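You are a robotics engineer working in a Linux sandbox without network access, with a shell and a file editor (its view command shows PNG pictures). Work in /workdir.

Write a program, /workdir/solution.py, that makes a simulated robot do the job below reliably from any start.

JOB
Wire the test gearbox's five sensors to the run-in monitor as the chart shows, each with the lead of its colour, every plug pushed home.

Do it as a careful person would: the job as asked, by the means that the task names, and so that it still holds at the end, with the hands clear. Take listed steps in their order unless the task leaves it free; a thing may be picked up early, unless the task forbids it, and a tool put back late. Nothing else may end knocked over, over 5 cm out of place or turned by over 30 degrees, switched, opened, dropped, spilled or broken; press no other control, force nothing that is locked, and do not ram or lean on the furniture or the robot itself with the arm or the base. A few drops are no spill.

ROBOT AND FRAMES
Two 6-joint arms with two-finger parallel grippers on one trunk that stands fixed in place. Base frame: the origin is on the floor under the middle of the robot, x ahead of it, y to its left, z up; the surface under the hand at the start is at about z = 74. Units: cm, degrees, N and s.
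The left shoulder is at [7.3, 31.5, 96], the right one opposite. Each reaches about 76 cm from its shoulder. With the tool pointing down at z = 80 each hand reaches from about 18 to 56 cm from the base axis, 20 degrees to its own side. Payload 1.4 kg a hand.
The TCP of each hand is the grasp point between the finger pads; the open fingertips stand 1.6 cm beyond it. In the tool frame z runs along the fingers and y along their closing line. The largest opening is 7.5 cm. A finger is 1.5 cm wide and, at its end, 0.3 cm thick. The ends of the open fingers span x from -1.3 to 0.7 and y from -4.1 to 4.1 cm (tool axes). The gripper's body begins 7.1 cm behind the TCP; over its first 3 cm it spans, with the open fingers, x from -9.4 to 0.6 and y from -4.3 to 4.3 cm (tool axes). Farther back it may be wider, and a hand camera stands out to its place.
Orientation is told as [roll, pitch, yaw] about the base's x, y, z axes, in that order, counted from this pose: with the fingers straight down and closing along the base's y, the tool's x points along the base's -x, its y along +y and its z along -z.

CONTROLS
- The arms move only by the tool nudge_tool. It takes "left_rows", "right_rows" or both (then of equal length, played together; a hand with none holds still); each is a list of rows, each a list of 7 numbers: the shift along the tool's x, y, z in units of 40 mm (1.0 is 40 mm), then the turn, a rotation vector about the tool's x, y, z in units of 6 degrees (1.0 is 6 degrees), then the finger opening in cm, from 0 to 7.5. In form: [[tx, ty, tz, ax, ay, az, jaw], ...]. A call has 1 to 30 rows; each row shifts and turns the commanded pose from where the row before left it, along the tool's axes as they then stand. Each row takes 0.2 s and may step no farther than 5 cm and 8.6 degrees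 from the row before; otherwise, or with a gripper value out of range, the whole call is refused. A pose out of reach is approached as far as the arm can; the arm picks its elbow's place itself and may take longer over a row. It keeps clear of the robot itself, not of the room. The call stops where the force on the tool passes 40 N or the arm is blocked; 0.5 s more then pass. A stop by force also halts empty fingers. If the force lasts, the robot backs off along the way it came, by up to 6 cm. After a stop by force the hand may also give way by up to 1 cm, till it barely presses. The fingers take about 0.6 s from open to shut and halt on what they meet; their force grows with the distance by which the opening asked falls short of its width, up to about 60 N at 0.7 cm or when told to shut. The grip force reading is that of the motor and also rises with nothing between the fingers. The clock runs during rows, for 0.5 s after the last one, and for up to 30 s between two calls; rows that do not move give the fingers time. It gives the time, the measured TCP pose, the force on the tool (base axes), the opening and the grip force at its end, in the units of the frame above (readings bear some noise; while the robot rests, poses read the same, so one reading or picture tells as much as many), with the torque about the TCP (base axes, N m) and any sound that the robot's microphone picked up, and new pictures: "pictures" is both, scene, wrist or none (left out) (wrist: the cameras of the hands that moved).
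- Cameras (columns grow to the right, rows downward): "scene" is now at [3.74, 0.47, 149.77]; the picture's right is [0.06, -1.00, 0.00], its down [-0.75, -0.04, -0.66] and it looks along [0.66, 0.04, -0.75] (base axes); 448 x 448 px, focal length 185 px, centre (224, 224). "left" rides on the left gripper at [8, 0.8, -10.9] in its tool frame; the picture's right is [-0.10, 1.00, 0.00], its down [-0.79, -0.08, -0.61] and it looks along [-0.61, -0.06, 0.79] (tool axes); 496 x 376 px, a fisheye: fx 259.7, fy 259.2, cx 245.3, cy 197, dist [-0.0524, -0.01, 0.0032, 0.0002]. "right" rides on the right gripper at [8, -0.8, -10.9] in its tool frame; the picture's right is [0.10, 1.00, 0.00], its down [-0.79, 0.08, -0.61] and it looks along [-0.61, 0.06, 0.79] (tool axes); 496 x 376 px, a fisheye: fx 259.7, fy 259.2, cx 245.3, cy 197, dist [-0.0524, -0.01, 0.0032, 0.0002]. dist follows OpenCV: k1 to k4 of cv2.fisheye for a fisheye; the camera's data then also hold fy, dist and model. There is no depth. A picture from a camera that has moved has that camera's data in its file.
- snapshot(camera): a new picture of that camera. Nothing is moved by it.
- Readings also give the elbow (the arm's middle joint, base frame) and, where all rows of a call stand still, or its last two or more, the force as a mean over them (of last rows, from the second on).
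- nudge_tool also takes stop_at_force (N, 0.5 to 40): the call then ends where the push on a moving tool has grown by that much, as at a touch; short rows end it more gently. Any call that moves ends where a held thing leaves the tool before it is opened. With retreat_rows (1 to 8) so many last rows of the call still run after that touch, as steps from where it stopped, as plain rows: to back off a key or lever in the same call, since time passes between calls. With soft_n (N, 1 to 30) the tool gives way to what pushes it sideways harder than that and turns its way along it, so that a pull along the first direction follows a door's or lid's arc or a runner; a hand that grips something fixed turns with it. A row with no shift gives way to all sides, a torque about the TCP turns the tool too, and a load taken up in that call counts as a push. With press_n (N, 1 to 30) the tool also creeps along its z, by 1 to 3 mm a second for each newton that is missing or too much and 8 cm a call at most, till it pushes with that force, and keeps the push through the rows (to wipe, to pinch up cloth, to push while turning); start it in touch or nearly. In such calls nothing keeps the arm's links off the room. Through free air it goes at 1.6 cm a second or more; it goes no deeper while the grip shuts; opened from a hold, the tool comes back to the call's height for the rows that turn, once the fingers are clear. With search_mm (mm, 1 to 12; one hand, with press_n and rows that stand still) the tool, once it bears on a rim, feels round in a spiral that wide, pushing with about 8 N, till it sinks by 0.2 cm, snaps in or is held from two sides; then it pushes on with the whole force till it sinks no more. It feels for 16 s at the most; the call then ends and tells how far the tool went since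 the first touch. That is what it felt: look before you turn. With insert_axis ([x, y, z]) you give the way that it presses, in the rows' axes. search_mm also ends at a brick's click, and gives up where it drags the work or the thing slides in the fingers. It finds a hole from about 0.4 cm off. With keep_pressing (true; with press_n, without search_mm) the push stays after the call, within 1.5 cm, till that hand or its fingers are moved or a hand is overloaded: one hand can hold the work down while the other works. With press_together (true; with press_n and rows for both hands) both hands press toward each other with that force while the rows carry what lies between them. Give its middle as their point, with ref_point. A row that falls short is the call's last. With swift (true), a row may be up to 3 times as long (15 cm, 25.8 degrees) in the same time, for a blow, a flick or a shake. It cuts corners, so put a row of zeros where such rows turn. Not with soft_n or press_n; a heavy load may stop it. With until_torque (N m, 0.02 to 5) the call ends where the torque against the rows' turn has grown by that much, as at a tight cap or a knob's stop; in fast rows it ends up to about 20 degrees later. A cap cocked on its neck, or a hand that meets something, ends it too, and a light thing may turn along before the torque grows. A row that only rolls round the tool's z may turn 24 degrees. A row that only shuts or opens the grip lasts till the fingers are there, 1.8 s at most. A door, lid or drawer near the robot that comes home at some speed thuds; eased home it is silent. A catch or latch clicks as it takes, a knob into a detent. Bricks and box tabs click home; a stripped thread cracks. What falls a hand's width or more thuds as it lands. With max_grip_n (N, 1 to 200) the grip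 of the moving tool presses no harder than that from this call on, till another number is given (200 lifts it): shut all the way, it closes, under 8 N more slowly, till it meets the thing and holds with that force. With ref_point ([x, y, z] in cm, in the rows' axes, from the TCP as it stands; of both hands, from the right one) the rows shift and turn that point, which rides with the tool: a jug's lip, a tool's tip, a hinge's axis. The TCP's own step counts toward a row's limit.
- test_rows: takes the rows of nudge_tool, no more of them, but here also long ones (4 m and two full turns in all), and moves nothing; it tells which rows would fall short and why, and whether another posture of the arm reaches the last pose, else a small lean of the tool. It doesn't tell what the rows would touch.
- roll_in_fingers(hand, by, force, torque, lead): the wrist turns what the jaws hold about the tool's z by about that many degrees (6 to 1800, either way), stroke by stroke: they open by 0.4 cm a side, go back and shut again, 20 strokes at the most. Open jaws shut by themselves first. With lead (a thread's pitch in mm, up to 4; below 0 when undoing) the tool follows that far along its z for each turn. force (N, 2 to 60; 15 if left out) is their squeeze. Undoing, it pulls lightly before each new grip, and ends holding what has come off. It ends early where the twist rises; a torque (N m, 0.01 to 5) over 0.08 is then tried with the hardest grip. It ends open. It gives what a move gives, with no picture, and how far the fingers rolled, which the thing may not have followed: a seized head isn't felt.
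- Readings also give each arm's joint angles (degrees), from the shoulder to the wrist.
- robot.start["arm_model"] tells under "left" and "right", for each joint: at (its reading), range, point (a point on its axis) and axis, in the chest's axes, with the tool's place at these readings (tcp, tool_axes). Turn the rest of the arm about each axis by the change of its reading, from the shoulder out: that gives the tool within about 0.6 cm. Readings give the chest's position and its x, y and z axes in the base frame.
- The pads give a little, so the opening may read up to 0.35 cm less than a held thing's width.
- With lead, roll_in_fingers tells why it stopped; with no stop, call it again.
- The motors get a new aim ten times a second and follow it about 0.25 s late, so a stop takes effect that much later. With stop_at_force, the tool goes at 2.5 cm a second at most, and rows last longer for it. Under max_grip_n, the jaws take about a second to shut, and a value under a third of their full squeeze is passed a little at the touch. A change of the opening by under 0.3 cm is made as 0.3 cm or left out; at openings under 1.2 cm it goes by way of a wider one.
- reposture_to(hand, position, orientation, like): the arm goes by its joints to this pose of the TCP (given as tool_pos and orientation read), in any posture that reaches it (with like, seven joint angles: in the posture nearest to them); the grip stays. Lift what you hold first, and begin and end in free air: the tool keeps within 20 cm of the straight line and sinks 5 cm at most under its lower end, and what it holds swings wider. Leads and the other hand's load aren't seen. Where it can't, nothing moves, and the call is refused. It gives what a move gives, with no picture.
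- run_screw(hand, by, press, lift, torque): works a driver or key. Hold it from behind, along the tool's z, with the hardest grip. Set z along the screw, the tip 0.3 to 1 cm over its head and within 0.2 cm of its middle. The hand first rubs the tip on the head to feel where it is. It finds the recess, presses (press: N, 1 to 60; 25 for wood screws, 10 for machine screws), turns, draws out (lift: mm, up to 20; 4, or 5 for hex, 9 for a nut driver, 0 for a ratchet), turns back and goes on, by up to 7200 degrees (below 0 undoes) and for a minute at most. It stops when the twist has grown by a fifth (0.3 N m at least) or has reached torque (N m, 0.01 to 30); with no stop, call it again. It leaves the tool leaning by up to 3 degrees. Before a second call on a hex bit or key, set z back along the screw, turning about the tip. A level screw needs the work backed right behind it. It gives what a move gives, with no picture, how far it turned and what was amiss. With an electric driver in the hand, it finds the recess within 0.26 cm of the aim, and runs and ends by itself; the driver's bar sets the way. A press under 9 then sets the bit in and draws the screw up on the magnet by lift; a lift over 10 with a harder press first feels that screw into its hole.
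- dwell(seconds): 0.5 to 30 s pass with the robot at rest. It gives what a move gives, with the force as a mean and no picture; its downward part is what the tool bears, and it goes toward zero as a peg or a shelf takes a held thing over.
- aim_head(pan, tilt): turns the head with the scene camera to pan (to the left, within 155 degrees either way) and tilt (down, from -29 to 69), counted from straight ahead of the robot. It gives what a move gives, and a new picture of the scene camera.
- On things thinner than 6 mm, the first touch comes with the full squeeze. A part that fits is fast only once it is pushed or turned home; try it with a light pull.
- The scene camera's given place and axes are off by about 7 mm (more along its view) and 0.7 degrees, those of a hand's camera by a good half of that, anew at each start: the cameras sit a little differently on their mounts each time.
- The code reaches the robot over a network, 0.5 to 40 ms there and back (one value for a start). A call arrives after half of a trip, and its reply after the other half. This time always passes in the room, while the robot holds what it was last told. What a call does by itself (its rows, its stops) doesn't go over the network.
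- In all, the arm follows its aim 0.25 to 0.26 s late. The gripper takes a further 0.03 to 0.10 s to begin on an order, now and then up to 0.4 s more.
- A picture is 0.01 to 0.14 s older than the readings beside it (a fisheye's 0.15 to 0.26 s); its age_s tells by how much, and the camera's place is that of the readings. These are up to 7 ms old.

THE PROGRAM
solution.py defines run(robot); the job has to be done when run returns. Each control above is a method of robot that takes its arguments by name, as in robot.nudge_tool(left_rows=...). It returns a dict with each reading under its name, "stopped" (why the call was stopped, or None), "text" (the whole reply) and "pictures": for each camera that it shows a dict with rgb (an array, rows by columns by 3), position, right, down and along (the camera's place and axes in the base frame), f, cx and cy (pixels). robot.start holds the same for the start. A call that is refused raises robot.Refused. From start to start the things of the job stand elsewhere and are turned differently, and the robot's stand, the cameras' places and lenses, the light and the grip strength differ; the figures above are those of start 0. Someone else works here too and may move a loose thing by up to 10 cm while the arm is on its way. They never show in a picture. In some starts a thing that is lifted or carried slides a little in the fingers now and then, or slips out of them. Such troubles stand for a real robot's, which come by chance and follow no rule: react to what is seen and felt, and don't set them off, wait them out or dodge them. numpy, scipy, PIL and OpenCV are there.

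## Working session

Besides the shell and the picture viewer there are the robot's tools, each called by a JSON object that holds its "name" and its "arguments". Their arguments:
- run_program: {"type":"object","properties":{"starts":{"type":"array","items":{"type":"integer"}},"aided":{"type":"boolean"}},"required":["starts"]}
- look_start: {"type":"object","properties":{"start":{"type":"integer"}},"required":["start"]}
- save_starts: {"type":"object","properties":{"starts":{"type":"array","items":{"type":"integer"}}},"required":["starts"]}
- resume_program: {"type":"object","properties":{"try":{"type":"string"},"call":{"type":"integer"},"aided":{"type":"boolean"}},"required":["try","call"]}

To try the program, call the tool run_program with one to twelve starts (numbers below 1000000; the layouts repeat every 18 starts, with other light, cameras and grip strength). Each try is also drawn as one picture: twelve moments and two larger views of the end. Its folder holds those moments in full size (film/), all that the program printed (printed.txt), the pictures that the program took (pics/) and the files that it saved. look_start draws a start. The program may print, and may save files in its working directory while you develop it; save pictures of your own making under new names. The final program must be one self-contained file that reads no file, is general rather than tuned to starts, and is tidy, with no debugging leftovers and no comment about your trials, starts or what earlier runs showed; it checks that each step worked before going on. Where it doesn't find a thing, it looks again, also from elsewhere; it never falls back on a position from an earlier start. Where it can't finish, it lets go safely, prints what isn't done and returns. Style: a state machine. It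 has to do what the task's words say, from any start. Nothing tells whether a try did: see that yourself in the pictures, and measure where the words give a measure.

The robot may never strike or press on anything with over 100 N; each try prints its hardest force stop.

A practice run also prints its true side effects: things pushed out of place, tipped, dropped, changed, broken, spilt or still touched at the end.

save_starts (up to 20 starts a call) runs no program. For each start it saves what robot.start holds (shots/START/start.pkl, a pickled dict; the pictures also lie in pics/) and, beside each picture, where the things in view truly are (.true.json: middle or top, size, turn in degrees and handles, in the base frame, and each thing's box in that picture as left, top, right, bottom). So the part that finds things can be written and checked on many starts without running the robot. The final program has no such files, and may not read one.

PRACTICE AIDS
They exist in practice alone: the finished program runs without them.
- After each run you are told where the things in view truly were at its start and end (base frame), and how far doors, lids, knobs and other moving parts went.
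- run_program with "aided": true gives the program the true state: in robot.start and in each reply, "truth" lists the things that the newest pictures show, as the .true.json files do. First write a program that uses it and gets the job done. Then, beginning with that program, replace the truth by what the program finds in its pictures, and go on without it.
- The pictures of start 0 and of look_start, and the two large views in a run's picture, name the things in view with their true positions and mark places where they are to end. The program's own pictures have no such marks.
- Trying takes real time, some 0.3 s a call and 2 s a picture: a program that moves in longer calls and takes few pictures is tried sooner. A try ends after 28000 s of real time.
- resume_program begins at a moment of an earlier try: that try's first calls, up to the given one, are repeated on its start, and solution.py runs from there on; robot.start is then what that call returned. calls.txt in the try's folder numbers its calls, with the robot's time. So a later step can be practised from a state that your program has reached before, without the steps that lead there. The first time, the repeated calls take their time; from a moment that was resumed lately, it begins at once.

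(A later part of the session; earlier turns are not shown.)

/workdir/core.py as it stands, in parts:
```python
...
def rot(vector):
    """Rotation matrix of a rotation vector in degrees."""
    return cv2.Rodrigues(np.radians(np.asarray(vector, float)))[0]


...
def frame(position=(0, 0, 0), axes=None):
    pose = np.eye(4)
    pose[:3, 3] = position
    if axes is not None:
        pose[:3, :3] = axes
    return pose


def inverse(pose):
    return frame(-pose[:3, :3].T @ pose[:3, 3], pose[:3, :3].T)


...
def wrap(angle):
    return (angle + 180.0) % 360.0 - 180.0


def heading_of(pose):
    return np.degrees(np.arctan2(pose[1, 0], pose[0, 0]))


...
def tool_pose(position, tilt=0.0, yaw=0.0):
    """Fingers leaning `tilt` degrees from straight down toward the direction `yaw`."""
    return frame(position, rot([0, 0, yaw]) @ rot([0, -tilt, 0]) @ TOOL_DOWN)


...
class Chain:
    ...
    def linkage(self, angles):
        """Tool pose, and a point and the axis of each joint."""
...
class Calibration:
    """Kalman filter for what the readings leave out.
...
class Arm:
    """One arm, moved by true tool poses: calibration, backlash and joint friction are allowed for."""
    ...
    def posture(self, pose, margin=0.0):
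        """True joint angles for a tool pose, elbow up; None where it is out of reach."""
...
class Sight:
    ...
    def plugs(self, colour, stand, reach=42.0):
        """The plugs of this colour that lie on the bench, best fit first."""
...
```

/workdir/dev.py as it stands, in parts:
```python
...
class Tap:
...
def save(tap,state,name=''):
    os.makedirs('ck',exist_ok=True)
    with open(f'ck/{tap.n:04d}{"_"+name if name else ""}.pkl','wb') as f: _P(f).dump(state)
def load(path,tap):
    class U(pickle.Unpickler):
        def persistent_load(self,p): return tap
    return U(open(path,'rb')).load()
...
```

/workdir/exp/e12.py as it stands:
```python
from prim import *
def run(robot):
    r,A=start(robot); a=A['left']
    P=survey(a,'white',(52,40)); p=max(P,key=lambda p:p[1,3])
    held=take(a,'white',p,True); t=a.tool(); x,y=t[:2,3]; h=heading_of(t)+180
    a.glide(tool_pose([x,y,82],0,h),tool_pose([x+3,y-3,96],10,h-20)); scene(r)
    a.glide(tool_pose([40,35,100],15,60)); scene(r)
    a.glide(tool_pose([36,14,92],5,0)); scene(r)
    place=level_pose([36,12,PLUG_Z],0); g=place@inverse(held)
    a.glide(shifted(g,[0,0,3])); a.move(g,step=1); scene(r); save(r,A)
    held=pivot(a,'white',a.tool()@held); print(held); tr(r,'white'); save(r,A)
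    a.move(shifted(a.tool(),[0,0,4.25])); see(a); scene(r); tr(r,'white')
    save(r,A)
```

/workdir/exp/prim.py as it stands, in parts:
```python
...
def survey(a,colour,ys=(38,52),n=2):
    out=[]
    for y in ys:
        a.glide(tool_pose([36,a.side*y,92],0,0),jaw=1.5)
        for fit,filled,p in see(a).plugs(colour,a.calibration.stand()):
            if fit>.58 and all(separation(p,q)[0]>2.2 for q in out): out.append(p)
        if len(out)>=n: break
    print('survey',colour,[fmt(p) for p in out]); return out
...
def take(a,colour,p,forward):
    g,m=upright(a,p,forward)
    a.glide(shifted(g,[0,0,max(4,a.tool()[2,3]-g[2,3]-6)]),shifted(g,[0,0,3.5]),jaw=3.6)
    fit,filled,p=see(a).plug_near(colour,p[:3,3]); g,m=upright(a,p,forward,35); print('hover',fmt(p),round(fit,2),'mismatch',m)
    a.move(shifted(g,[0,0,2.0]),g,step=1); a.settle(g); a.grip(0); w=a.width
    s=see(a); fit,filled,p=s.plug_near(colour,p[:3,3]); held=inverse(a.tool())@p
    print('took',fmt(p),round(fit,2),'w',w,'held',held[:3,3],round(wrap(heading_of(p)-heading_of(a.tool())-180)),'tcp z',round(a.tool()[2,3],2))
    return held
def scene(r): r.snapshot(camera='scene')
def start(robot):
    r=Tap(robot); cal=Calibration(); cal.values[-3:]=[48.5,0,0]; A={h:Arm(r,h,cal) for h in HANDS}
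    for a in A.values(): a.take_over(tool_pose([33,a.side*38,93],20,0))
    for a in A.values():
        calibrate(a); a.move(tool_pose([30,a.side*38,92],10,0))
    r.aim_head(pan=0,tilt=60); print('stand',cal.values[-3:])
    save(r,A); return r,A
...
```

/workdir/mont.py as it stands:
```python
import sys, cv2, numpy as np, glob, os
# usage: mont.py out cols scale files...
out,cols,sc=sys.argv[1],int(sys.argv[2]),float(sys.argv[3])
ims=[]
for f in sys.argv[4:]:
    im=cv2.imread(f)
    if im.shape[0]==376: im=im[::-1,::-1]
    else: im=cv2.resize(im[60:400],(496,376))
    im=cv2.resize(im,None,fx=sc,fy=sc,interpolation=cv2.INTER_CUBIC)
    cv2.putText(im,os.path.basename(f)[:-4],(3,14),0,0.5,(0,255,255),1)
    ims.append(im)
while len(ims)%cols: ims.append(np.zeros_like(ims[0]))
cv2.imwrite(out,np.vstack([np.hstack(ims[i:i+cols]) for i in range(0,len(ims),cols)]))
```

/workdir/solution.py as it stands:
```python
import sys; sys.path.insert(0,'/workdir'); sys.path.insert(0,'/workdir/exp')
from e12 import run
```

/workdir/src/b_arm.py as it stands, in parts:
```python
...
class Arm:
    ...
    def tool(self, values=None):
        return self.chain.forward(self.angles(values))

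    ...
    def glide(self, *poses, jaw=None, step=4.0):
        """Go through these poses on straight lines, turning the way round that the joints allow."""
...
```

{"name": "run_program", "arguments": {"starts": [0,2], "aided": true}}

```text
start 0: the program crashed; ended at 71 s after 55 calls; force stops 0; side effects: rig white lead a is still touched; picture: runs/019_start0/film.png
truly, at the start (base frame, cm): yellow lead middle [55.6, -32.2, 74.3]; yellow plug middle [37.6, -28.8, 74.7], turned -81.0 degrees; yellow plug middle [38.4, -33.5, 74.7], turned -81.0 degrees; red lead middle [65.4, 47.9, 74.3]; red plug middle [47.8, 51.6, 74.7], turned -94.0 degrees; red plug middle [47.4, 46.8, 74.7], turned -94.0 degrees; blue lead middle [52.2, -49.5, 74.3]; blue plug middle [35.9, -41.8, 74.7], turned -108.0 degrees; blue plug middle [34.4, -46.4, 74.7], turned -108.0 degrees; green lead middle [52.2, 36.1, 74.3]; green plug middle [35.5, 40.1, 74.7], turned -109.0 degrees; green plug middle [33.9, 35.6, 74.7], turned -109.0 degrees; white lead middle [54.3, 56.7, 74.3]; white plug middle [36.5, 59.9, 74.7], turned -92.0 degrees; white plug middle [36.3, 55.1, 74.7], turned -92.0 degrees
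truly, at the end (base frame, cm): yellow lead middle [55.6, -32.2, 74.3]; yellow plug middle [37.6, -28.8, 74.7], turned -81.0 degrees; yellow plug middle [38.4, -33.5, 74.7], turned -81.0 degrees; red lead middle [65.4, 47.9, 74.3]; red plug middle [47.8, 51.6, 74.7], turned -94.0 degrees; red plug middle [47.4, 46.8, 74.7], turned -94.0 degrees; blue lead middle [52.2, -49.5, 74.3]; blue plug middle [35.9, -41.8, 74.7], turned -108.0 degrees; blue plug middle [34.4, -46.4, 74.7], turned -108.0 degrees; green lead middle [52.2, 36.1, 74.3]; green plug middle [35.5, 40.1, 74.7], turned -109.0 degrees; green plug middle [33.9, 35.6, 74.7], turned -109.0 degrees; white lead middle [54.0, 56.1, 74.3]; white plug middle [36.6, 60.4, 74.8], turned -114.0 degrees; white plug middle [36.3, 55.1, 74.7], turned -92.0 degrees; ear defenders middle [84.0, 52.0, 78.1], turned -80.0 degrees
5 [0, 1, 2, 3, 4, 5, 6, 7] pos [37.98 16.37 87.02] w 7.5 F [0.6 0.4 1.9] err [-0.02  0.37  0.02] [ 2.03 -0.14 -0.92]
8 [0, 1, 2, 3, 4, 5, 6, 7, 8, 9] pos [39.59  1.87 84.09] w 7.5 F [-0.5  2.3  0.5] err [-0.41 -0.13  0.09] [ 0.31  1.54 -1.96]
11 [0, 1, 2, 3, 4] pos [37.71 20.2  87.83] w 7.5 F [-1.2  0.1 -2.2] err [-0.29  0.2  -0.17] [0.14 0.27 0.65]
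14 [0, 1, 2, 3, 4, 5, 6, 7] pos [35.98  7.99 87.76] w 7.5 F [-0.5  2.8 -0.3] err [-0.02 -0.01 -0.24] [-0.49 -0.45 -0.14]
17 [0, 1, 2, 3, 4] pos [39.73 25.77 83.73] w 7.5 F [-0.7 -0.5  2.2] err [-0.27 -0.23 -0.27] [-0.2   0.75 -0.44]
True
20 fingers pos [33.94 22.36 84.12] w 7.5 F [-3.7  0.2  0.6] err [-0.06  0.36  0.12] [ 0.32 -0.33 -0.11]
24 [3, 4, 5, 6, 7, 8, 9] pos [ 37.37 -16.48  85.98] w 7.5 F [ 0.4 -1.4  2.3] err [-0.63 -0.48 -1.02] [ 0.85  2.3  -0.95]
27 [1, 2, 3, 4, 5, 6, 7, 8, 9] pos [39.84 -2.56 84.  ] w 7.5 F [-1.5 -3.3  0.5] err [-0.16 -0.56  0.  ] [-0.17  1.01 -0.13]
30 [6, 7, 8, 9] pos [ 37.82 -20.64  87.73] w 7.5 F [ 0.   0.5 -1.9] err [-0.18 -0.64 -0.27] [ 0.13  1.   -0.87]
33 [2, 3, 4, 5, 6, 7, 8, 9] pos [35.97 -8.01 87.71] w 7.5 F [-1.1 -2.   0.2] err [-0.03 -0.01 -0.29] [ 0.16 -0.2   0.36]
36 [5, 6, 7, 8, 9] pos [ 39.77 -26.13  83.71] w 7.5 F [-0.1  0.1  1.5] err [-0.23 -0.13 -0.29] [0.1  0.64 0.01]
False
39 fingers pos [ 33.85 -22.37  83.99] w 7.5 F [-3.3 -0.4 -0.5] err [-0.15 -0.37 -0.01] [-0.43  0.36  0.23]
stand [47.94 -3.51 -1.29]
survey white ['(38.6,59.4,176)', '(38.4,54.6,176)']
hover (38.1,60.0,176) 0.84 mismatch -20
took (38.2,59.9,155) 0.55 w 1.4 held [0.13 0.02 1.12] -1 tcp z 75.87
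Traceback (most recent call last):
  File "/workdir/exp/e12.py", line 6, in run
    a.glide(tool_pose([x,y,82],0,h),tool_pose([x+3,y-3,96],10,h-20)); scene(r)
    ~~~~~~~^^^^^^^^^^^^^^^^^^^^^^^^^^^^^^^^^^^^^^^^^^^^^^^^^^^^^^^^^
  File "/workdir/core.py", line 422, in glide
    raise OutOfReach
core.OutOfReach

start 2: the program crashed; ended at 86 s after 66 calls; force stops 0; side effects: none; picture: runs/019_start2/film.png
truly, at the start (base frame, cm): yellow lead middle [47.7, -24.0, 80.4]; yellow plug middle [34.7, -20.5, 74.7], turned -89.0 degrees; yellow plug middle [34.8, -25.3, 74.7], turned -89.0 degrees; red lead middle [67.6, 47.7, 74.3]; red plug middle [51.0, 52.1, 74.8], turned -101.0 degrees; red plug middle [50.1, 47.4, 74.7], turned -101.0 degrees; blue lead middle [58.4, -34.7, 74.3]; blue plug middle [41.6, -41.3, 74.7], turned -61.0 degrees; blue plug middle [44.0, -45.5, 74.7], turned -61.0 degrees; green lead middle [53.7, 35.9, 74.3]; green plug middle [43.6, 30.8, 74.7], turned -113.0 degrees; green plug middle [41.7, 26.4, 74.7], turned -113.0 degrees; white lead middle [53.2, 54.2, 74.3]; white plug middle [38.3, 57.3, 74.7], turned -125.0 degrees; white plug middle [35.6, 53.4, 74.7], turned -125.0 degrees
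truly, at the end (base frame, cm): yellow lead middle [47.7, -24.0, 80.4]; yellow plug middle [34.7, -20.5, 74.7], turned -89.0 degrees; yellow plug middle [34.8, -25.3, 74.7], turned -89.0 degrees; red lead middle [67.5, 47.4, 74.3]; red plug middle [50.9, 50.0, 74.7], turned -93.0 degrees; red plug middle [50.1, 47.4, 74.7], turned -101.0 degrees; blue lead middle [58.4, -34.7, 74.3]; blue plug middle [41.6, -41.3, 74.7], turned -61.0 degrees; blue plug middle [44.0, -45.5, 74.7], turned -61.0 degrees; green lead middle [53.7, 35.9, 74.3]; green plug middle [43.6, 30.8, 74.7], turned -113.0 degrees; green plug middle [41.7, 26.4, 74.7], turned -113.0 degrees; white lead middle [37.2, 27.7, 74.5]; white plug middle [39.1, 11.7, 74.7], turned 12.0 degrees; white plug middle [29.9, 52.6, 74.8], turned 50.0 degrees
5 [0, 1, 2, 3, 4, 5, 6] pos [36.9  16.98 85.85] w 7.5 F [-1.   0.6  1.6] err [-1.1   0.98 -1.15] [3.92 2.86 0.1 ]
8 [0, 1, 2, 3, 4, 5, 6, 7, 9] pos [39.37  2.45 83.98] w 7.5 F [-1.6  2.7  0.4] err [-0.63  0.45 -0.02] [0.19 0.96 0.79]
11 [0, 1, 2, 3, 4] pos [37.66 20.37 87.73] w 7.5 F [ 0.3 -1.1 -3. ] err [-0.34  0.37 -0.27] [0.12 1.01 0.88]
14 [0, 1, 2, 3, 4, 5, 6, 7] pos [36.04  7.82 88.13] w 7.5 F [-0.9  3.4 -0.3] err [ 0.04 -0.18  0.13] [-0.72 -0.5   0.01]
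17 [0, 1, 2, 3, 4] pos [39.51 26.22 83.61] w 7.5 F [-0.2  0.1  2.9] err [-0.49  0.22 -0.39] [-0.36  0.94 -0.33]
True
20 fingers pos [34.06 22.33 84.15] w 7.5 F [-3.3 -0.8  0.7] err [0.06 0.33 0.15] [-0.14 -0.28  0.05]
24 [3, 4, 5, 6, 7, 8, 9] pos [ 37.16 -16.76  86.07] w 7.5 F [0.7 0.  2. ] err [-0.84 -0.76 -0.93] [-2.92  2.52  0.48]
27 [1, 2, 3, 4, 5, 6, 7, 9] pos [39.69 -1.88 84.22] w 7.5 F [-1.2 -4.1  0.6] err [-0.31  0.12  0.22] [ 0.41 -0.19 -0.18]
30 [6, 7, 8, 9] pos [ 37.62 -19.88  87.6 ] w 7.5 F [ 1.   0.8 -2.7] err [-0.38  0.12 -0.4 ] [-0.15  0.32 -0.04]
33 [3, 4, 5, 6, 7, 8, 9] pos [36.11 -7.89 87.92] w 7.5 F [ 0.  -3.1  0.2] err [ 0.11  0.11 -0.08] [ 0.33 -0.82 -0.14]
36 [5, 6, 7, 8, 9] pos [ 39.44 -25.92  83.53] w 7.5 F [0.1 0.3 2.4] err [-0.56  0.08 -0.47] [0.06 0.99 0.44]
True
39 fingers pos [ 34.05 -22.14  84.24] w 7.5 F [-2.8  0.4 -0.5] err [ 0.05 -0.14  0.24] [ 0.45 -0.71  0.72]
stand [47.19 -2.47  0.88]
survey white ['(35.0,53.0,145)', '(37.7,56.9,145)']
hover (37.4,57.4,145) 0.77 mismatch 0
took (37.4,57.4,145) 0.51 w 1.39 held [ 0.01 -0.02  1.13] 0 tcp z 75.88
caged (34.5,11.4,-175) 0.4
Traceback (most recent call last):
  File "/workdir/exp/e12.py", line 11, in run
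    held=pivot(a,'white',a.tool()@held); print(held); tr(r,'white'); save(r,A)
  File "/workdir/exp/prim.py", line 43, in pivot
    a.move(at(0,76.1,0),at(tilt/2,76.15,.45),at(tilt,76.0,ahead),g,step=2); a.settle(g); see(a); a.grip(0); see(a)
    ~~~~~~^^^^^^^^^^^^^^^^^^^^^^^^^^^^^^^^^^^^^^^^^^^^^^^^^^^^^^^^^^^^^^^^
  File "/workdir/core.py", line 414, in move
    return self.follow(self.line(poses, step), jaw, **options)
                       ~~~~~~~~~^^^^^^^^^^^^^
  File "/workdir/core.py", line 408, in line
    raise OutOfReach
core.OutOfReach
```

```bash
cd /workdir; cat > film.py <<'E'
# film.py run [first]: scene pictures (cropped) in order
import sys,glob,cv2,numpy as np,os
fs=sorted(glob.glob(f'runs/{sys.argv[1]}/pics/*scene.png'))
lo=int(sys.argv[2]) if len(sys.argv)>2 else 1; hi=int(sys.argv[3]) if len(sys.argv)>3 else 9999
ims=[]
for f in fs:
    n=int(os.path.basename(f).split('_')[0])
    if not lo<=n<=hi: continue
    im=cv2.resize(cv2.imread(f)[135:305,74:374],None,fx=2.1,fy=2.1,interpolation=cv2.INTER_CUBIC); cv2.putText(im,str(n),(3,14),0,.5,(0,255,255)); ims.append(im)
while len(ims)%3: ims.append(0*ims[0])
cv2.imwrite('v/m.png',np.vstack([np.hstack(ims[i:i+3]) for i in range(0,len(ims),3)]))
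E
python3 film.py 019_start2; ls runs/019_start2/pics/*left.png | tail -4; python3 mont.py v/n.png 3 1.2 $(ls runs/019_start2/pics/*left.png | tail -3)
```

```text
runs/019_start2/pics/052_left.png
runs/019_start2/pics/056_left.png
runs/019_start2/pics/064_left.png
runs/019_start2/pics/077_left.png
```

View /workdir/v/m.png

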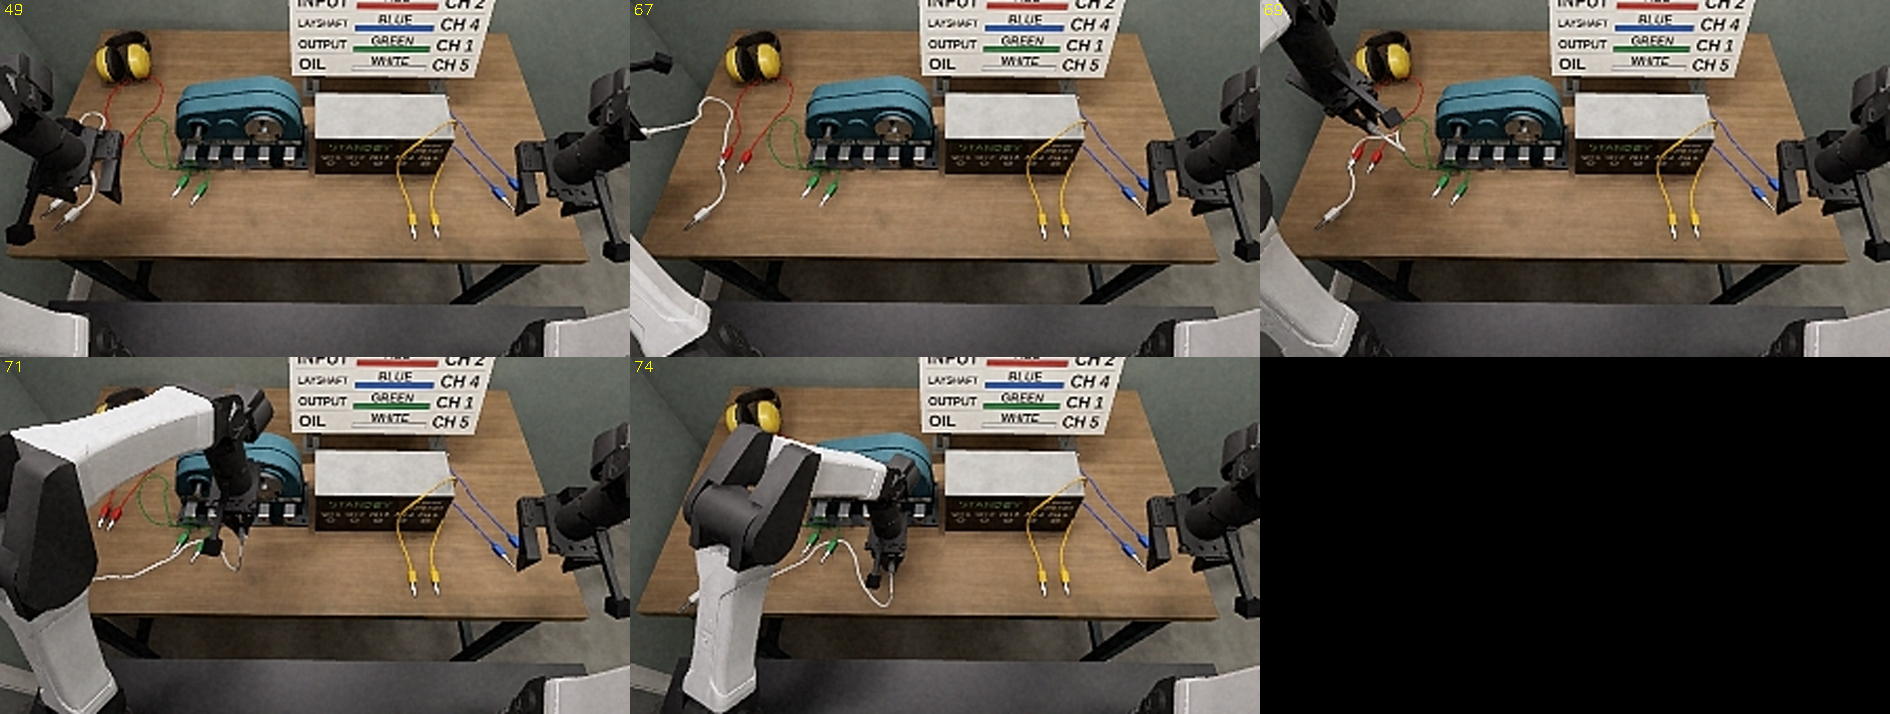

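View /workdir/v/n.png

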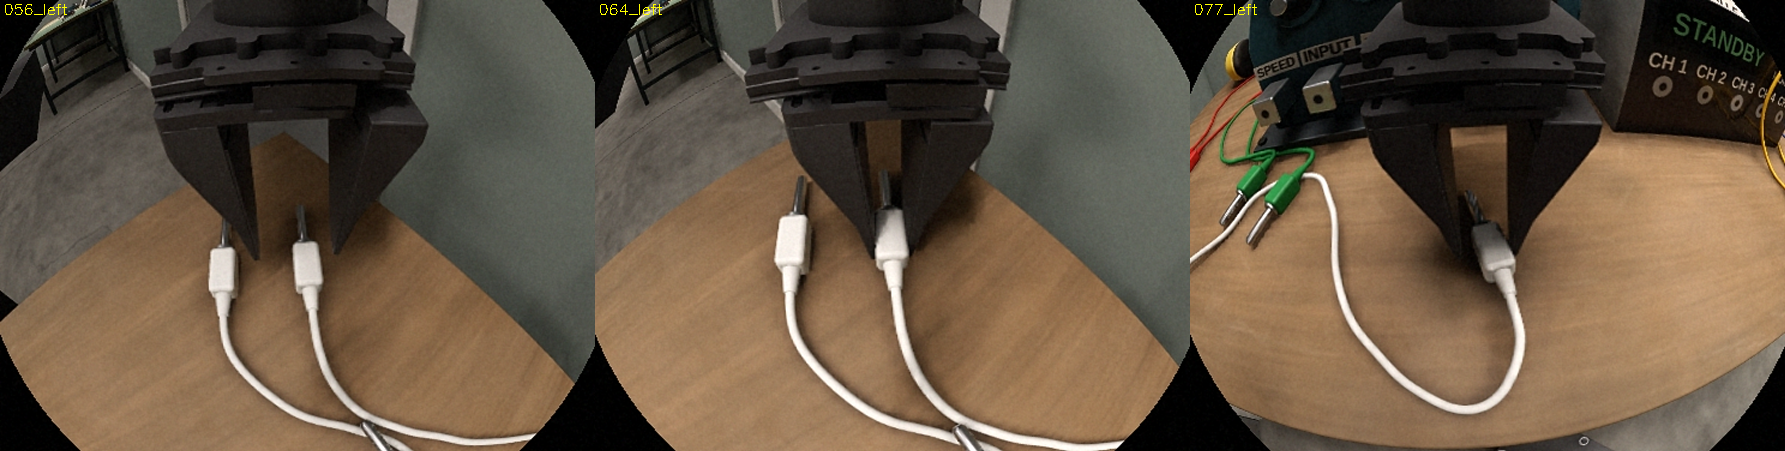

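```bash
cd /workdir; ls runs/019_start2/ck runs/019_start0/ck; cat > reach2.py <<'E'
from core import *
import pickle
class R: start=pickle.load(open('shots/0/start.pkl','rb'))
a=Arm(R,'left',Calibration())
for x in (30,38,44,50):
  for y in (55,40,25,10,-5,-20):
    rad=np.degrees(np.arctan2(y-31.5,x-7.3)); o=f'x{x} y{y}: '
    for t,d in ((0,0),(25,0),(50,0),(70,0),(90,0),(25,60),(50,60),(25,100)):
        zs=[z for z in range(76,140,2) if a.posture(tool_pose([x,y,z],t,rad+d),3) is not None]
        o+=f' t{t}/{d}:{max(zs) if zs else 0}'
    print(o)
E
python3 reach2.py
```

```text
runs/019_start0/ck:
0041.pkl

runs/019_start2/ck:
0041.pkl
0063.pkl
x30 y55:  t0/0:98 t25/0:112 t50/0:124 t70/0:132 t90/0:138 t25/60:106 t50/60:110 t25/100:96
x30 y40:  t0/0:100 t25/0:112 t50/0:124 t70/0:134 t90/0:138 t25/60:106 t50/60:108 t25/100:98
x30 y25:  t0/0:102 t25/0:112 t50/0:124 t70/0:134 t90/0:138 t25/60:106 t50/60:108 t25/100:98
x30 y10:  t0/0:100 t25/0:112 t50/0:124 t70/0:134 t90/0:138 t25/60:106 t50/60:112 t25/100:98
x30 y-5:  t0/0:92 t25/0:108 t50/0:122 t70/0:130 t90/0:138 t25/60:102 t50/60:110 t25/100:92
x30 y-20:  t0/0:0 t25/0:92 t50/0:112 t70/0:122 t90/0:134 t25/60:82 t50/60:98 t25/100:0
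x38 y55:  t0/0:94 t25/0:110 t50/0:122 t70/0:132 t90/0:138 t25/60:104 t50/60:110 t25/100:94
x38 y40:  t0/0:98 t25/0:112 t50/0:124 t70/0:134 t90/0:138 t25/60:106 t50/60:112 t25/100:98
x38 y25:  t0/0:100 t25/0:112 t50/0:124 t70/0:134 t90/0:138 t25/60:106 t50/60:112 t25/100:98
x38 y10:  t0/0:96 t25/0:110 t50/0:124 t70/0:132 t90/0:138 t25/60:104 t50/60:112 t25/100:96
x38 y-5:  t0/0:84 t25/0:104 t50/0:118 t70/0:128 t90/0:138 t25/60:98 t50/60:108 t25/100:88
x38 y-20:  t0/0:0 t25/0:78 t50/0:106 t70/0:120 t90/0:130 t25/60:0 t50/60:88 t25/100:0
x44 y55:  t0/0:88 t25/0:106 t50/0:120 t70/0:130 t90/0:138 t25/60:100 t50/60:108 t25/100:90
x44 y40:  t0/0:96 t25/0:110 t50/0:122 t70/0:132 t90/0:138 t25/60:104 t50/60:112 t25/100:94
x44 y25:  t0/0:96 t25/0:110 t50/0:124 t70/0:132 t90/0:138 t25/60:104 t50/60:112 t25/100:96
x44 y10:  t0/0:92 t25/0:108 t50/0:122 t70/0:130 t90/0:138 t25/60:102 t50/60:110 t25/100:92
x44 y-5:  t0/0:0 t25/0:100 t50/0:114 t70/0:126 t90/0:136 t25/60:94 t50/60:104 t25/100:78
x44 y-20:  t0/0:0 t25/0:0 t50/0:102 t70/0:116 t90/0:126 t25/60:0 t50/60:0 t25/100:0
x50 y55:  t0/0:0 t25/0:100 t50/0:116 t70/0:126 t90/0:136 t25/60:94 t50/60:104 t25/100:82
x50 y40:  t0/0:88 t25/0:106 t50/0:120 t70/0:130 t90/0:138 t25/60:100 t50/60:110 t25/100:90
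x50 y25:  t0/0:90 t25/0:108 t50/0:120 t70/0:130 t90/0:138 t25/60:102 t50/60:110 t25/100:92
x50 y10:  t0/0:80 t25/0:104 t50/0:118 t70/0:128 t90/0:138 t25/60:98 t50/60:108 t25/100:86
x50 y-5:  t0/0:0 t25/0:90 t50/0:110 t70/0:122 t90/0:132 t25/60:78 t50/60:96 t25/100:0
x50 y-20:  t0/0:0 t25/0:0 t50/0:92 t70/0:110 t90/0:122 t25/60:0 t50/60:0 t25/100:0
```

```bash
cd /workdir; cat >> exp/prim.py <<'E'
def resume(robot,path):
    n=int(os.path.basename(path)[:4]); r=Tap(robot,n); return r,load('/workdir/runs/'+path,r)
def where(r,colour,tag=''):
    scene(r); print(tag,[(t['centre'],round(wrap(t['yaw']-90)),t.get('tilt')) for t in plugs(r,colour)])
def radial(a,x,y): return np.degrees(np.arctan2(y-31.5*a.side,x-7.3))
def high(a,x,y,z,t,d=0): return tool_pose([x,y,z],t,radial(a,x,y)+d)
E
cat > exp/e13.py <<'E'
from prim import *
def run(robot):
    r,A=resume(robot,'019_start2/ck/0041.pkl'); a=A['left']; c='white'
    r.aim_head(pan=20,tilt=48)
    P=survey(a,c,(52,40)); p=max(P,key=lambda p:p[1,3])
    held=take(a,c,p,True); save(r,A); t=a.tool(); x,y=t[:2,3]; h=heading_of(t)+180
    a.glide(tool_pose([x,y,82],0,h),tool_pose([x+3,y-3,96],15,h-30)); where(r,c)
    for w in ([46,50,110,45,30],[44,50,122,65,0],[40,50,136,90,0],[40,40,130,80,0],[40,25,118,60,0],[40,10,105,45,20],[38,8,90,20,30],[36,8,80,0,40]):
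        a.glide(high(a,*w)); where(r,c,w)
    save(r,A)
E
sed -i 's/from e12/from e13/' solution.py
```

```text
(no output)
```

{"name": "resume_program", "arguments": {"try": "019_start2", "call": 41, "aided": true}}

```text
start 2: the program ran to its end; ended at 91 s after 30 calls; force stops 0; side effects: rig white lead a is still touched; picture: runs/020_start2/film.png
truly, at the start (base frame, cm): yellow lead middle [47.7, -24.0, 80.4]; yellow plug middle [34.7, -20.5, 74.7], turned -89.0 degrees; yellow plug middle [34.8, -25.3, 74.7], turned -89.0 degrees; red lead middle [67.6, 47.7, 74.3]; red plug middle [51.0, 52.1, 74.8], turned -101.0 degrees; red plug middle [50.1, 47.4, 74.7], turned -101.0 degrees; blue lead middle [58.4, -34.7, 74.3]; blue plug middle [41.6, -41.3, 74.7], turned -61.0 degrees; blue plug middle [44.0, -45.5, 74.7], turned -61.0 degrees; green lead middle [53.7, 35.9, 74.3]; green plug middle [43.6, 30.8, 74.7], turned -113.0 degrees; green plug middle [41.7, 26.4, 74.7], turned -113.0 degrees; white lead middle [53.2, 54.2, 74.3]; white plug middle [38.3, 57.3, 74.7], turned -125.0 degrees; white plug middle [35.6, 53.4, 74.7], turned -125.0 degrees
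truly, at the end (base frame, cm): yellow lead middle [47.7, -24.0, 80.4]; yellow plug middle [34.7, -20.5, 74.7], turned -89.0 degrees; yellow plug middle [34.8, -25.3, 74.7], turned -89.0 degrees; red plug middle [51.0, 51.3, 74.7], turned -96.0 degrees; red plug middle [50.1, 47.4, 74.7], turned -101.0 degrees; blue lead middle [58.4, -34.7, 74.3]; blue plug middle [41.6, -41.3, 74.7], turned -61.0 degrees; blue plug middle [44.0, -45.5, 74.7], turned -61.0 degrees; green plug middle [43.6, 30.8, 74.7], turned -113.0 degrees; green plug middle [41.7, 26.4, 74.7], turned -113.0 degrees; white lead middle [32.3, 18.8, 75.5]; white plug middle [39.1, 7.8, 78.8], turned 90.0 degrees; white plug middle [37.1, 44.9, 74.8], turned 15.0 degrees
survey white ['(35.1,53.0,145)', '(37.7,56.9,145)']
hover (37.4,57.4,145) 0.77 mismatch 0
took (37.5,57.3,145) 0.5 w 1.39 held [ 0.19 -0.03  1.11] -1 tcp z 75.86
 [([41.7, 55.4, 95.5], 115, 106), ([35.6, 53.4, 74.7], 145, 90)]
[46, 50, 110, 45, 30] [([48.9, 50.7, 109.7], 55, 135), ([35.6, 53.4, 74.7], 145, 90)]
[44, 50, 122, 65, 0] [([47.2, 49.9, 122.4], 26, 155), ([34.9, 52.0, 74.7], -168, 90)]
[40, 50, 136, 90, 0] [([42.4, 50.0, 137.0], 29, 179), ([39.0, 51.3, 76.1], -125, 49)]
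[40, 40, 130, 80, 0] [([42.9, 39.8, 131.3], 14, 171), ([40.3, 51.1, 75.0], -150, 75)]
[40, 25, 118, 60, 0] [([43.3, 23.9, 118.3], -12, 151), ([40.6, 50.6, 74.7], -24, 90)]
[40, 10, 105, 45, 20] [([42.8, 9.0, 104.7], -14, 135), ([40.5, 45.4, 75.4], -11, 102)]
[38, 8, 90, 20, 30] [([41.1, 7.3, 89.2], -9, 111), ([37.1, 44.9, 74.8], -75, 90)]
[36, 8, 80, 0, 40] [([39.1, 7.8, 78.8], 0, 91), ([37.1, 44.9, 74.8], -75, 90)]
```

```bash
cd /workdir; sed -i 's/\[135:305,74:374\],None,fx=2.1,fy=2.1/[Y0:Y1,74:374],None,fx=SC,fy=SC/; s/^ims=\[\]/ims=[]; Y0,Y1,SC=eval(os.environ.get("CR","135,305,2.1"))/' film.py; sed -i 's/len(ims)%3/len(ims)%NC/; s/ims\[i:i+3\]/ims[i:i+NC]/; s/len(ims),3)/len(ims),NC)/; s/^ims=\[\];/NC=int(os.environ.get("NC",3)); ims=[];/' film.py; CR=60,350,1.5 NC=4 python3 film.py 020_start2 68; ls runs/020_start2/ck
```

```text
0053.pkl
0071.pkl
```

View /workdir/v/m.png

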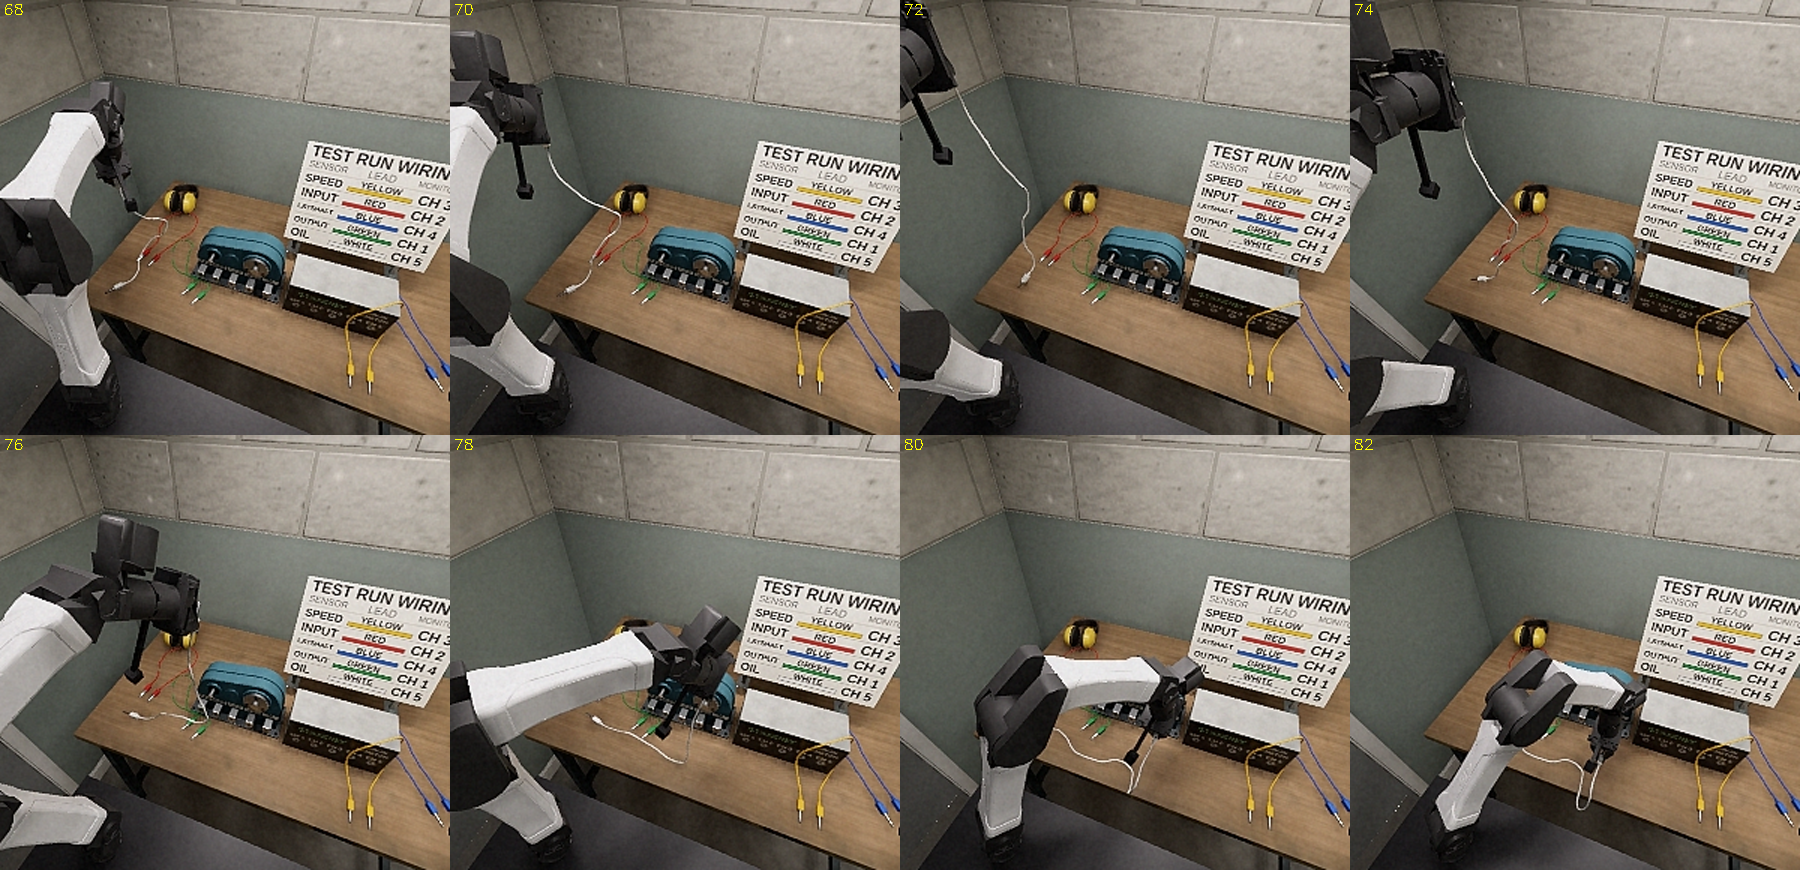

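```bash
cd /workdir; cat > reach3.py <<'E'
from core import *
import pickle
np.set_printoptions(precision=0,suppress=True,linewidth=200)
class R: start=pickle.load(open('shots/0/start.pkl','rb'))
a=Arm(R,'left',Calibration()); print(a.chain.low,a.chain.high)
for x in (36,42,48):
  for y in (55,30,5,-10):
    rad=np.degrees(np.arctan2(y-31.5,x-7.3)); o=f'x{x} y{y}: '
    for t in (80,90,100,110,120,135):
        zs=[z for z in range(120,165,1) if a.posture(tool_pose([x,y,z],t,rad),3) is not None]
        o+=f' t{t}:{max(zs) if zs else 0}'
    print(o)
T=45
held=inverse(tool_pose([-0.8,0,0.85],T,0))
for x in (47,49.5):
 for y in (-5,-16,-21,-26,-31,-36):
  o=f'x{x} y{y}:'
  for roll in (0,15,30,45,60,75):
    plug=frame([x-1.6,y,79],rot([-roll,0,0])); g=plug@inverse(held); q=a.posture(g)
    if q is None: o+='  -'; continue
    pose,pts,ax=a.chain.linkage(q); tq=np.einsum('ij,ij->i',ax,np.cross(plug[:3,3]-pts,[30,0,0]))/100
    c=q+tq*a.COMPLIANCE
    o+=f'  r{roll}: {q} cmd {c}' if '*' not in o else ' ok'
    o+='*'
  print(o)
E
python3 reach3.py
```

```text
[-148.  -88.    2.  -88.    2. -118.] [173. 118. 175.  88. 178. 118.]
x36 y55:  t80:137 t90:141 t100:145 t110:150 t120:153 t135:158
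x36 y30:  t80:138 t90:143 t100:147 t110:151 t120:155 t135:160
x36 y5:  t80:137 t90:141 t100:145 t110:150 t120:153 t135:158
x36 y-10:  t80:132 t90:137 t100:141 t110:145 t120:149 t135:153
x42 y55:  t80:135 t90:140 t100:144 t110:148 t120:152 t135:156
x42 y30:  t80:137 t90:142 t100:146 t110:150 t120:154 t135:159
x42 y5:  t80:135 t90:140 t100:144 t110:148 t120:152 t135:156
x42 y-10:  t80:130 t90:135 t100:139 t110:143 t120:147 t135:150
x48 y55:  t80:133 t90:137 t100:142 t110:146 t120:149 t135:154
x48 y30:  t80:136 t90:140 t100:145 t110:149 t120:152 t135:157
x48 y5:  t80:133 t90:137 t100:142 t110:146 t120:149 t135:154
x48 y-10:  t80:127 t90:132 t100:136 t110:140 t120:143 t135:146
x47 y-5:  r0: [ 49.  45.  91.  11. 122.  40.] cmd [ 42.  43.  86. -14. 140.  40.]* ok* ok* ok* ok* ok*
x47 y-16:  r0: [ 57.  68.  46.  37. 126.  47.] cmd [ 47.  66.  43.  16. 146.  47.]* ok* ok* ok* ok* ok*
x47 y-21:  -  r15: [ 57.  68.  49.  25. 120.  53.] cmd [ 47.  66.  45.   6. 141.  53.]* ok* ok* ok* ok*
x47 y-26:  -  -  r30: [ 58.  71.  49.  12. 114.  60.] cmd [ 46.  69.  46.  -4. 138.  60.]* ok* ok* ok*
x47 y-31:  -  -  -  r45: [ 59.  78.  43.   1. 110.  67.] cmd [ 46.  76.  41. -12. 135.  67.]* ok* ok*
x47 y-36:  -  -  -  -  -  r75: [ 59.  95.  31. -25. 105.  82.] cmd [ 45.  93.  30. -30. 132.  82.]*
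x49.5 y-5:  r0: [ 47.  48.  86.  12. 121.  37.] cmd [ 40.  46.  80. -14. 138.  37.]* ok* ok* ok* ok* ok*
x49.5 y-16:  r0: [ 55.  74.  34.  42. 125.  45.] cmd [ 45.  72.  31.  20. 144.  45.]* ok* ok* ok* ok* ok*
x49.5 y-21:  -  r15: [ 55.  74.  37.  30. 119.  51.] cmd [ 44.  72.  34.   9. 140.  51.]* ok* ok* ok* ok*
x49.5 y-26:  -  -  r30: [ 56.  77.  37.  18. 113.  58.] cmd [ 44.  75.  35.  -0. 136.  58.]* ok* ok* ok*
x49.5 y-31:  -  -  -  r45: [ 57.  85.  28.   9. 109.  66.] cmd [ 44.  83.  25.  -5. 133.  66.]* ok* ok*
x49.5 y-36:  -  -  -  -  -  -
```

```bash
cd /workdir; cat exp/e10.py; cat runs/017_start0/printed.txt | head -40; cat exp/e9.py | head -40; cat runs/016_start0/printed.txt | head -30
```

```text
from core import *
from dev import *
def notes(a): return [l for l in a.reply['text'].split('\n') if not l.startswith(('left','right','time','chest','head'))]
def run(robot):
    r=Tap(robot,147); A=load('/workdir/runs/011_start0/ck/0147.pkl',r); a=A['left']; b=A['right']; cal=a.calibration
    S=socket_points(cal.stand())[5]
    p=tool_pose(S+[-5.7-.8,0.25,1.2],50,0); a.move(p); a.settle(p,point=inverse(p)[:3,:3]@[5.7,0,-1.1])
    p=tool_pose(S+[-5.7+.3,0.15,1.2],50,0); a.move(p); save(r,A)
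    for F,opt in ((12,{}),(20,{}),(30,{}),(30,{}),(30,dict(search_mm=2))):
        ax=(a.tool()[:3,:3].T@[1,0,0]).tolist()
        a.read(r.nudge_tool(left_rows=[[0,0,0,0,0,0,0]]*15,press_n=F,insert_axis=ax,**opt))
        print(F,a.reply['time'],a.tool()[:3,3],rotvec(a.tool()[:3,:3]@p[:3,:3].T),a.force,notes(a),end=''); b.look(); t=plugs(r,'green')[0]; print(t['centre'],t['tilt'])
    a.look()
12 160.6 [41.92 -3.25 80.2 ] [ 2.93  2.1  -1.78] [-14.1   5.1   8.3] [][45.2, -2.9, 79.0] 87
20 165.2 [42.19 -3.14 80.4 ] [ 5.62  4.69 -3.31] [-22.9   7.1  14. ] [][45.2, -2.9, 79.1] 86
30 169.7 [42.67 -2.6  79.19] [ 8.65 13.36 -6.42] [-30.2   8.1  16.3] [][45.3, -2.6, 78.4] 100
30 173.1 [42.34 -2.65 79.71] [ 9.92 18.07 -8.67] [-1.   0.4  0.1] ['stops so far: 1, the hardest at 40 N', 'stopped in row 10 (left hand): the force on the tool passed its limit at 40 N (the readings are from after the stop); the commanded pose is now the measured one'][45.3, -2.6, 78.6] 97
30 192.3 [42.98 -2.75 80.37] [11.75 24.28 -8.62] [-13.6   6.    8. ] ['the left tool went since the first touch: [0.15, -0.07, 0.51]', 'stops so far: 1, the hardest at 40 N'][45.7, -2.6, 79.0] 90
from core import *
from dev import *
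K=np.array([55,55,55,11,8,8.])
def run(robot):
    r=Tap(robot,147); A=load('/workdir/runs/011_start0/ck/0147.pkl',r); a=A['left']; b=A['right']; cal=a.calibration
    S=socket_points(cal.stand())[5]
    p=tool_pose(S+[-5.7-.8,0.25,1.2],50,0); a.move(p); a.settle(p,point=inverse(p)[:3,:3]@[5.7,0,-1.1])
    p=tool_pose(S+[-5.7+.3,0.15,1.3],50,0); a.move(p)
    def push(F,y,z):
        t=a.tool(); p[:3,3]=[t[0,3]+.1*np.sign(F),y,z]
        q0=a.chain.solve(p,a.angles()); J=a.chain.jacobian(q0)[1]
        f=np.array([F,0,0.]); tau=np.degrees(J[:3]).T/100@f+J[3:].T@np.cross([0,0,-.011],f)
        st=a.send([q0-a.offsets()+np.degrees(tau/K)],rest=4)
        print(F,y,z,a.tool()[:3,3],rotvec(a.tool()[:3,:3]@p[:3,:3].T),a.force,end=''); b.look(); t=plugs(r,'green')[0]; print(t['centre'],t['tilt'])
    for F,y,z in ((6,-3.4,80),(8,-3.4,79.9),(8,-3.4,79.8),(10,-3.4,79.8),(10,-3.4,79.6),(10,-3.4,79.4),(10,-3.4,79.1),(10,-3.7,79.4),(14,-3.4,79.6),(14,-3.4,79.3),(18,-3.4,79.5),(18,-3.4,79.),(22,-3.4,79.3),(-7,-3.4,80),(-7,-3.4,80)): push(F,y,z)
6 -3.4 80 [42.09 -3.33 80.26] [ 0.31  0.22 -0.47] [-2.7 -1.6 -2.9][45.5, -3.0, 79.1] 89
8 -3.4 79.9 [42.45 -3.3  80.26] [-0.18 -0.18 -0.12] [-7.   0.6 -3.5][45.8, -3.0, 79.0] 89
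8 -3.4 79.8 [42.73 -3.26 80.27] [-0.44 -0.39  0.18] [-6.7  0.4 -2.8][46.0, -3.0, 79.0] 89
10 -3.4 79.8 [43.03 -3.19 80.3 ] [-0.65 -0.57  0.5 ] [-10.4   1.8  -3.3][46.7, -3.0, 79.0] 90
10 -3.4 79.6 [43.58 -3.22 80.27] [-1.35 -0.84  0.89] [-11.3   0.6  -1.7][46.8, -3.0, 79.0] 90
10 -3.4 79.4 [43.71 -3.22 80.26] [-0.99 -0.55  0.93] [-15.6   2.6  -0.5][46.9, -3.0, 79.0] 89
10 -3.4 79.1 [43.76 -3.24 80.27] [-0.76 -0.44  0.87] [-15.    4.3   2.4][46.9, -3.0, 79.0] 89
10 -3.7 79.4 [43.77 -3.26 80.31] [-0.46 -0.2   0.86] [-15.3   4.1   1.2][46.9, -3.0, 79.0] 89
14 -3.4 79.6 [43.9  -3.18 80.37] [-0.36 -0.24  0.91] [-18.4   0.8  -0.3][46.9, -3.0, 79.0] 89
14 -3.4 79.3 [43.92 -3.18 80.35] [-0.22 -0.25  0.79] [-19.4   1.1   0.2][46.9, -3.0, 79.0] 89
18 -3.4 79.5 [44.07 -3.1  80.38] [-0.27 -0.29  0.98] [-22.2   0.2  -1.5][47.0, -3.0, 79.0] 89
18 -3.4 79.0 [44.1  -3.1  80.36] [-0.28 -0.31  1.01] [-24.4   0.3   1.2][47.0, -3.0, 79.0] 89
22 -3.4 79.3 [44.36 -3.4  80.3 ] [-0.87 -0.15  0.56] [-2.6  0.9  0.7][47.7, -3.0, 79.0] 89
-7 -3.4 80 [44.1  -3.55 80.13] [-0.85  0.33  0.01] [4.9 1.1 1.6][47.7, -3.0, 79.0] 89
-7 -3.4 80 [44.07 -3.58 80.13] [-0.87  0.31 -0.04] [ 7.1 -0.4  0.5][47.7, -3.0, 79.0] 89
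```

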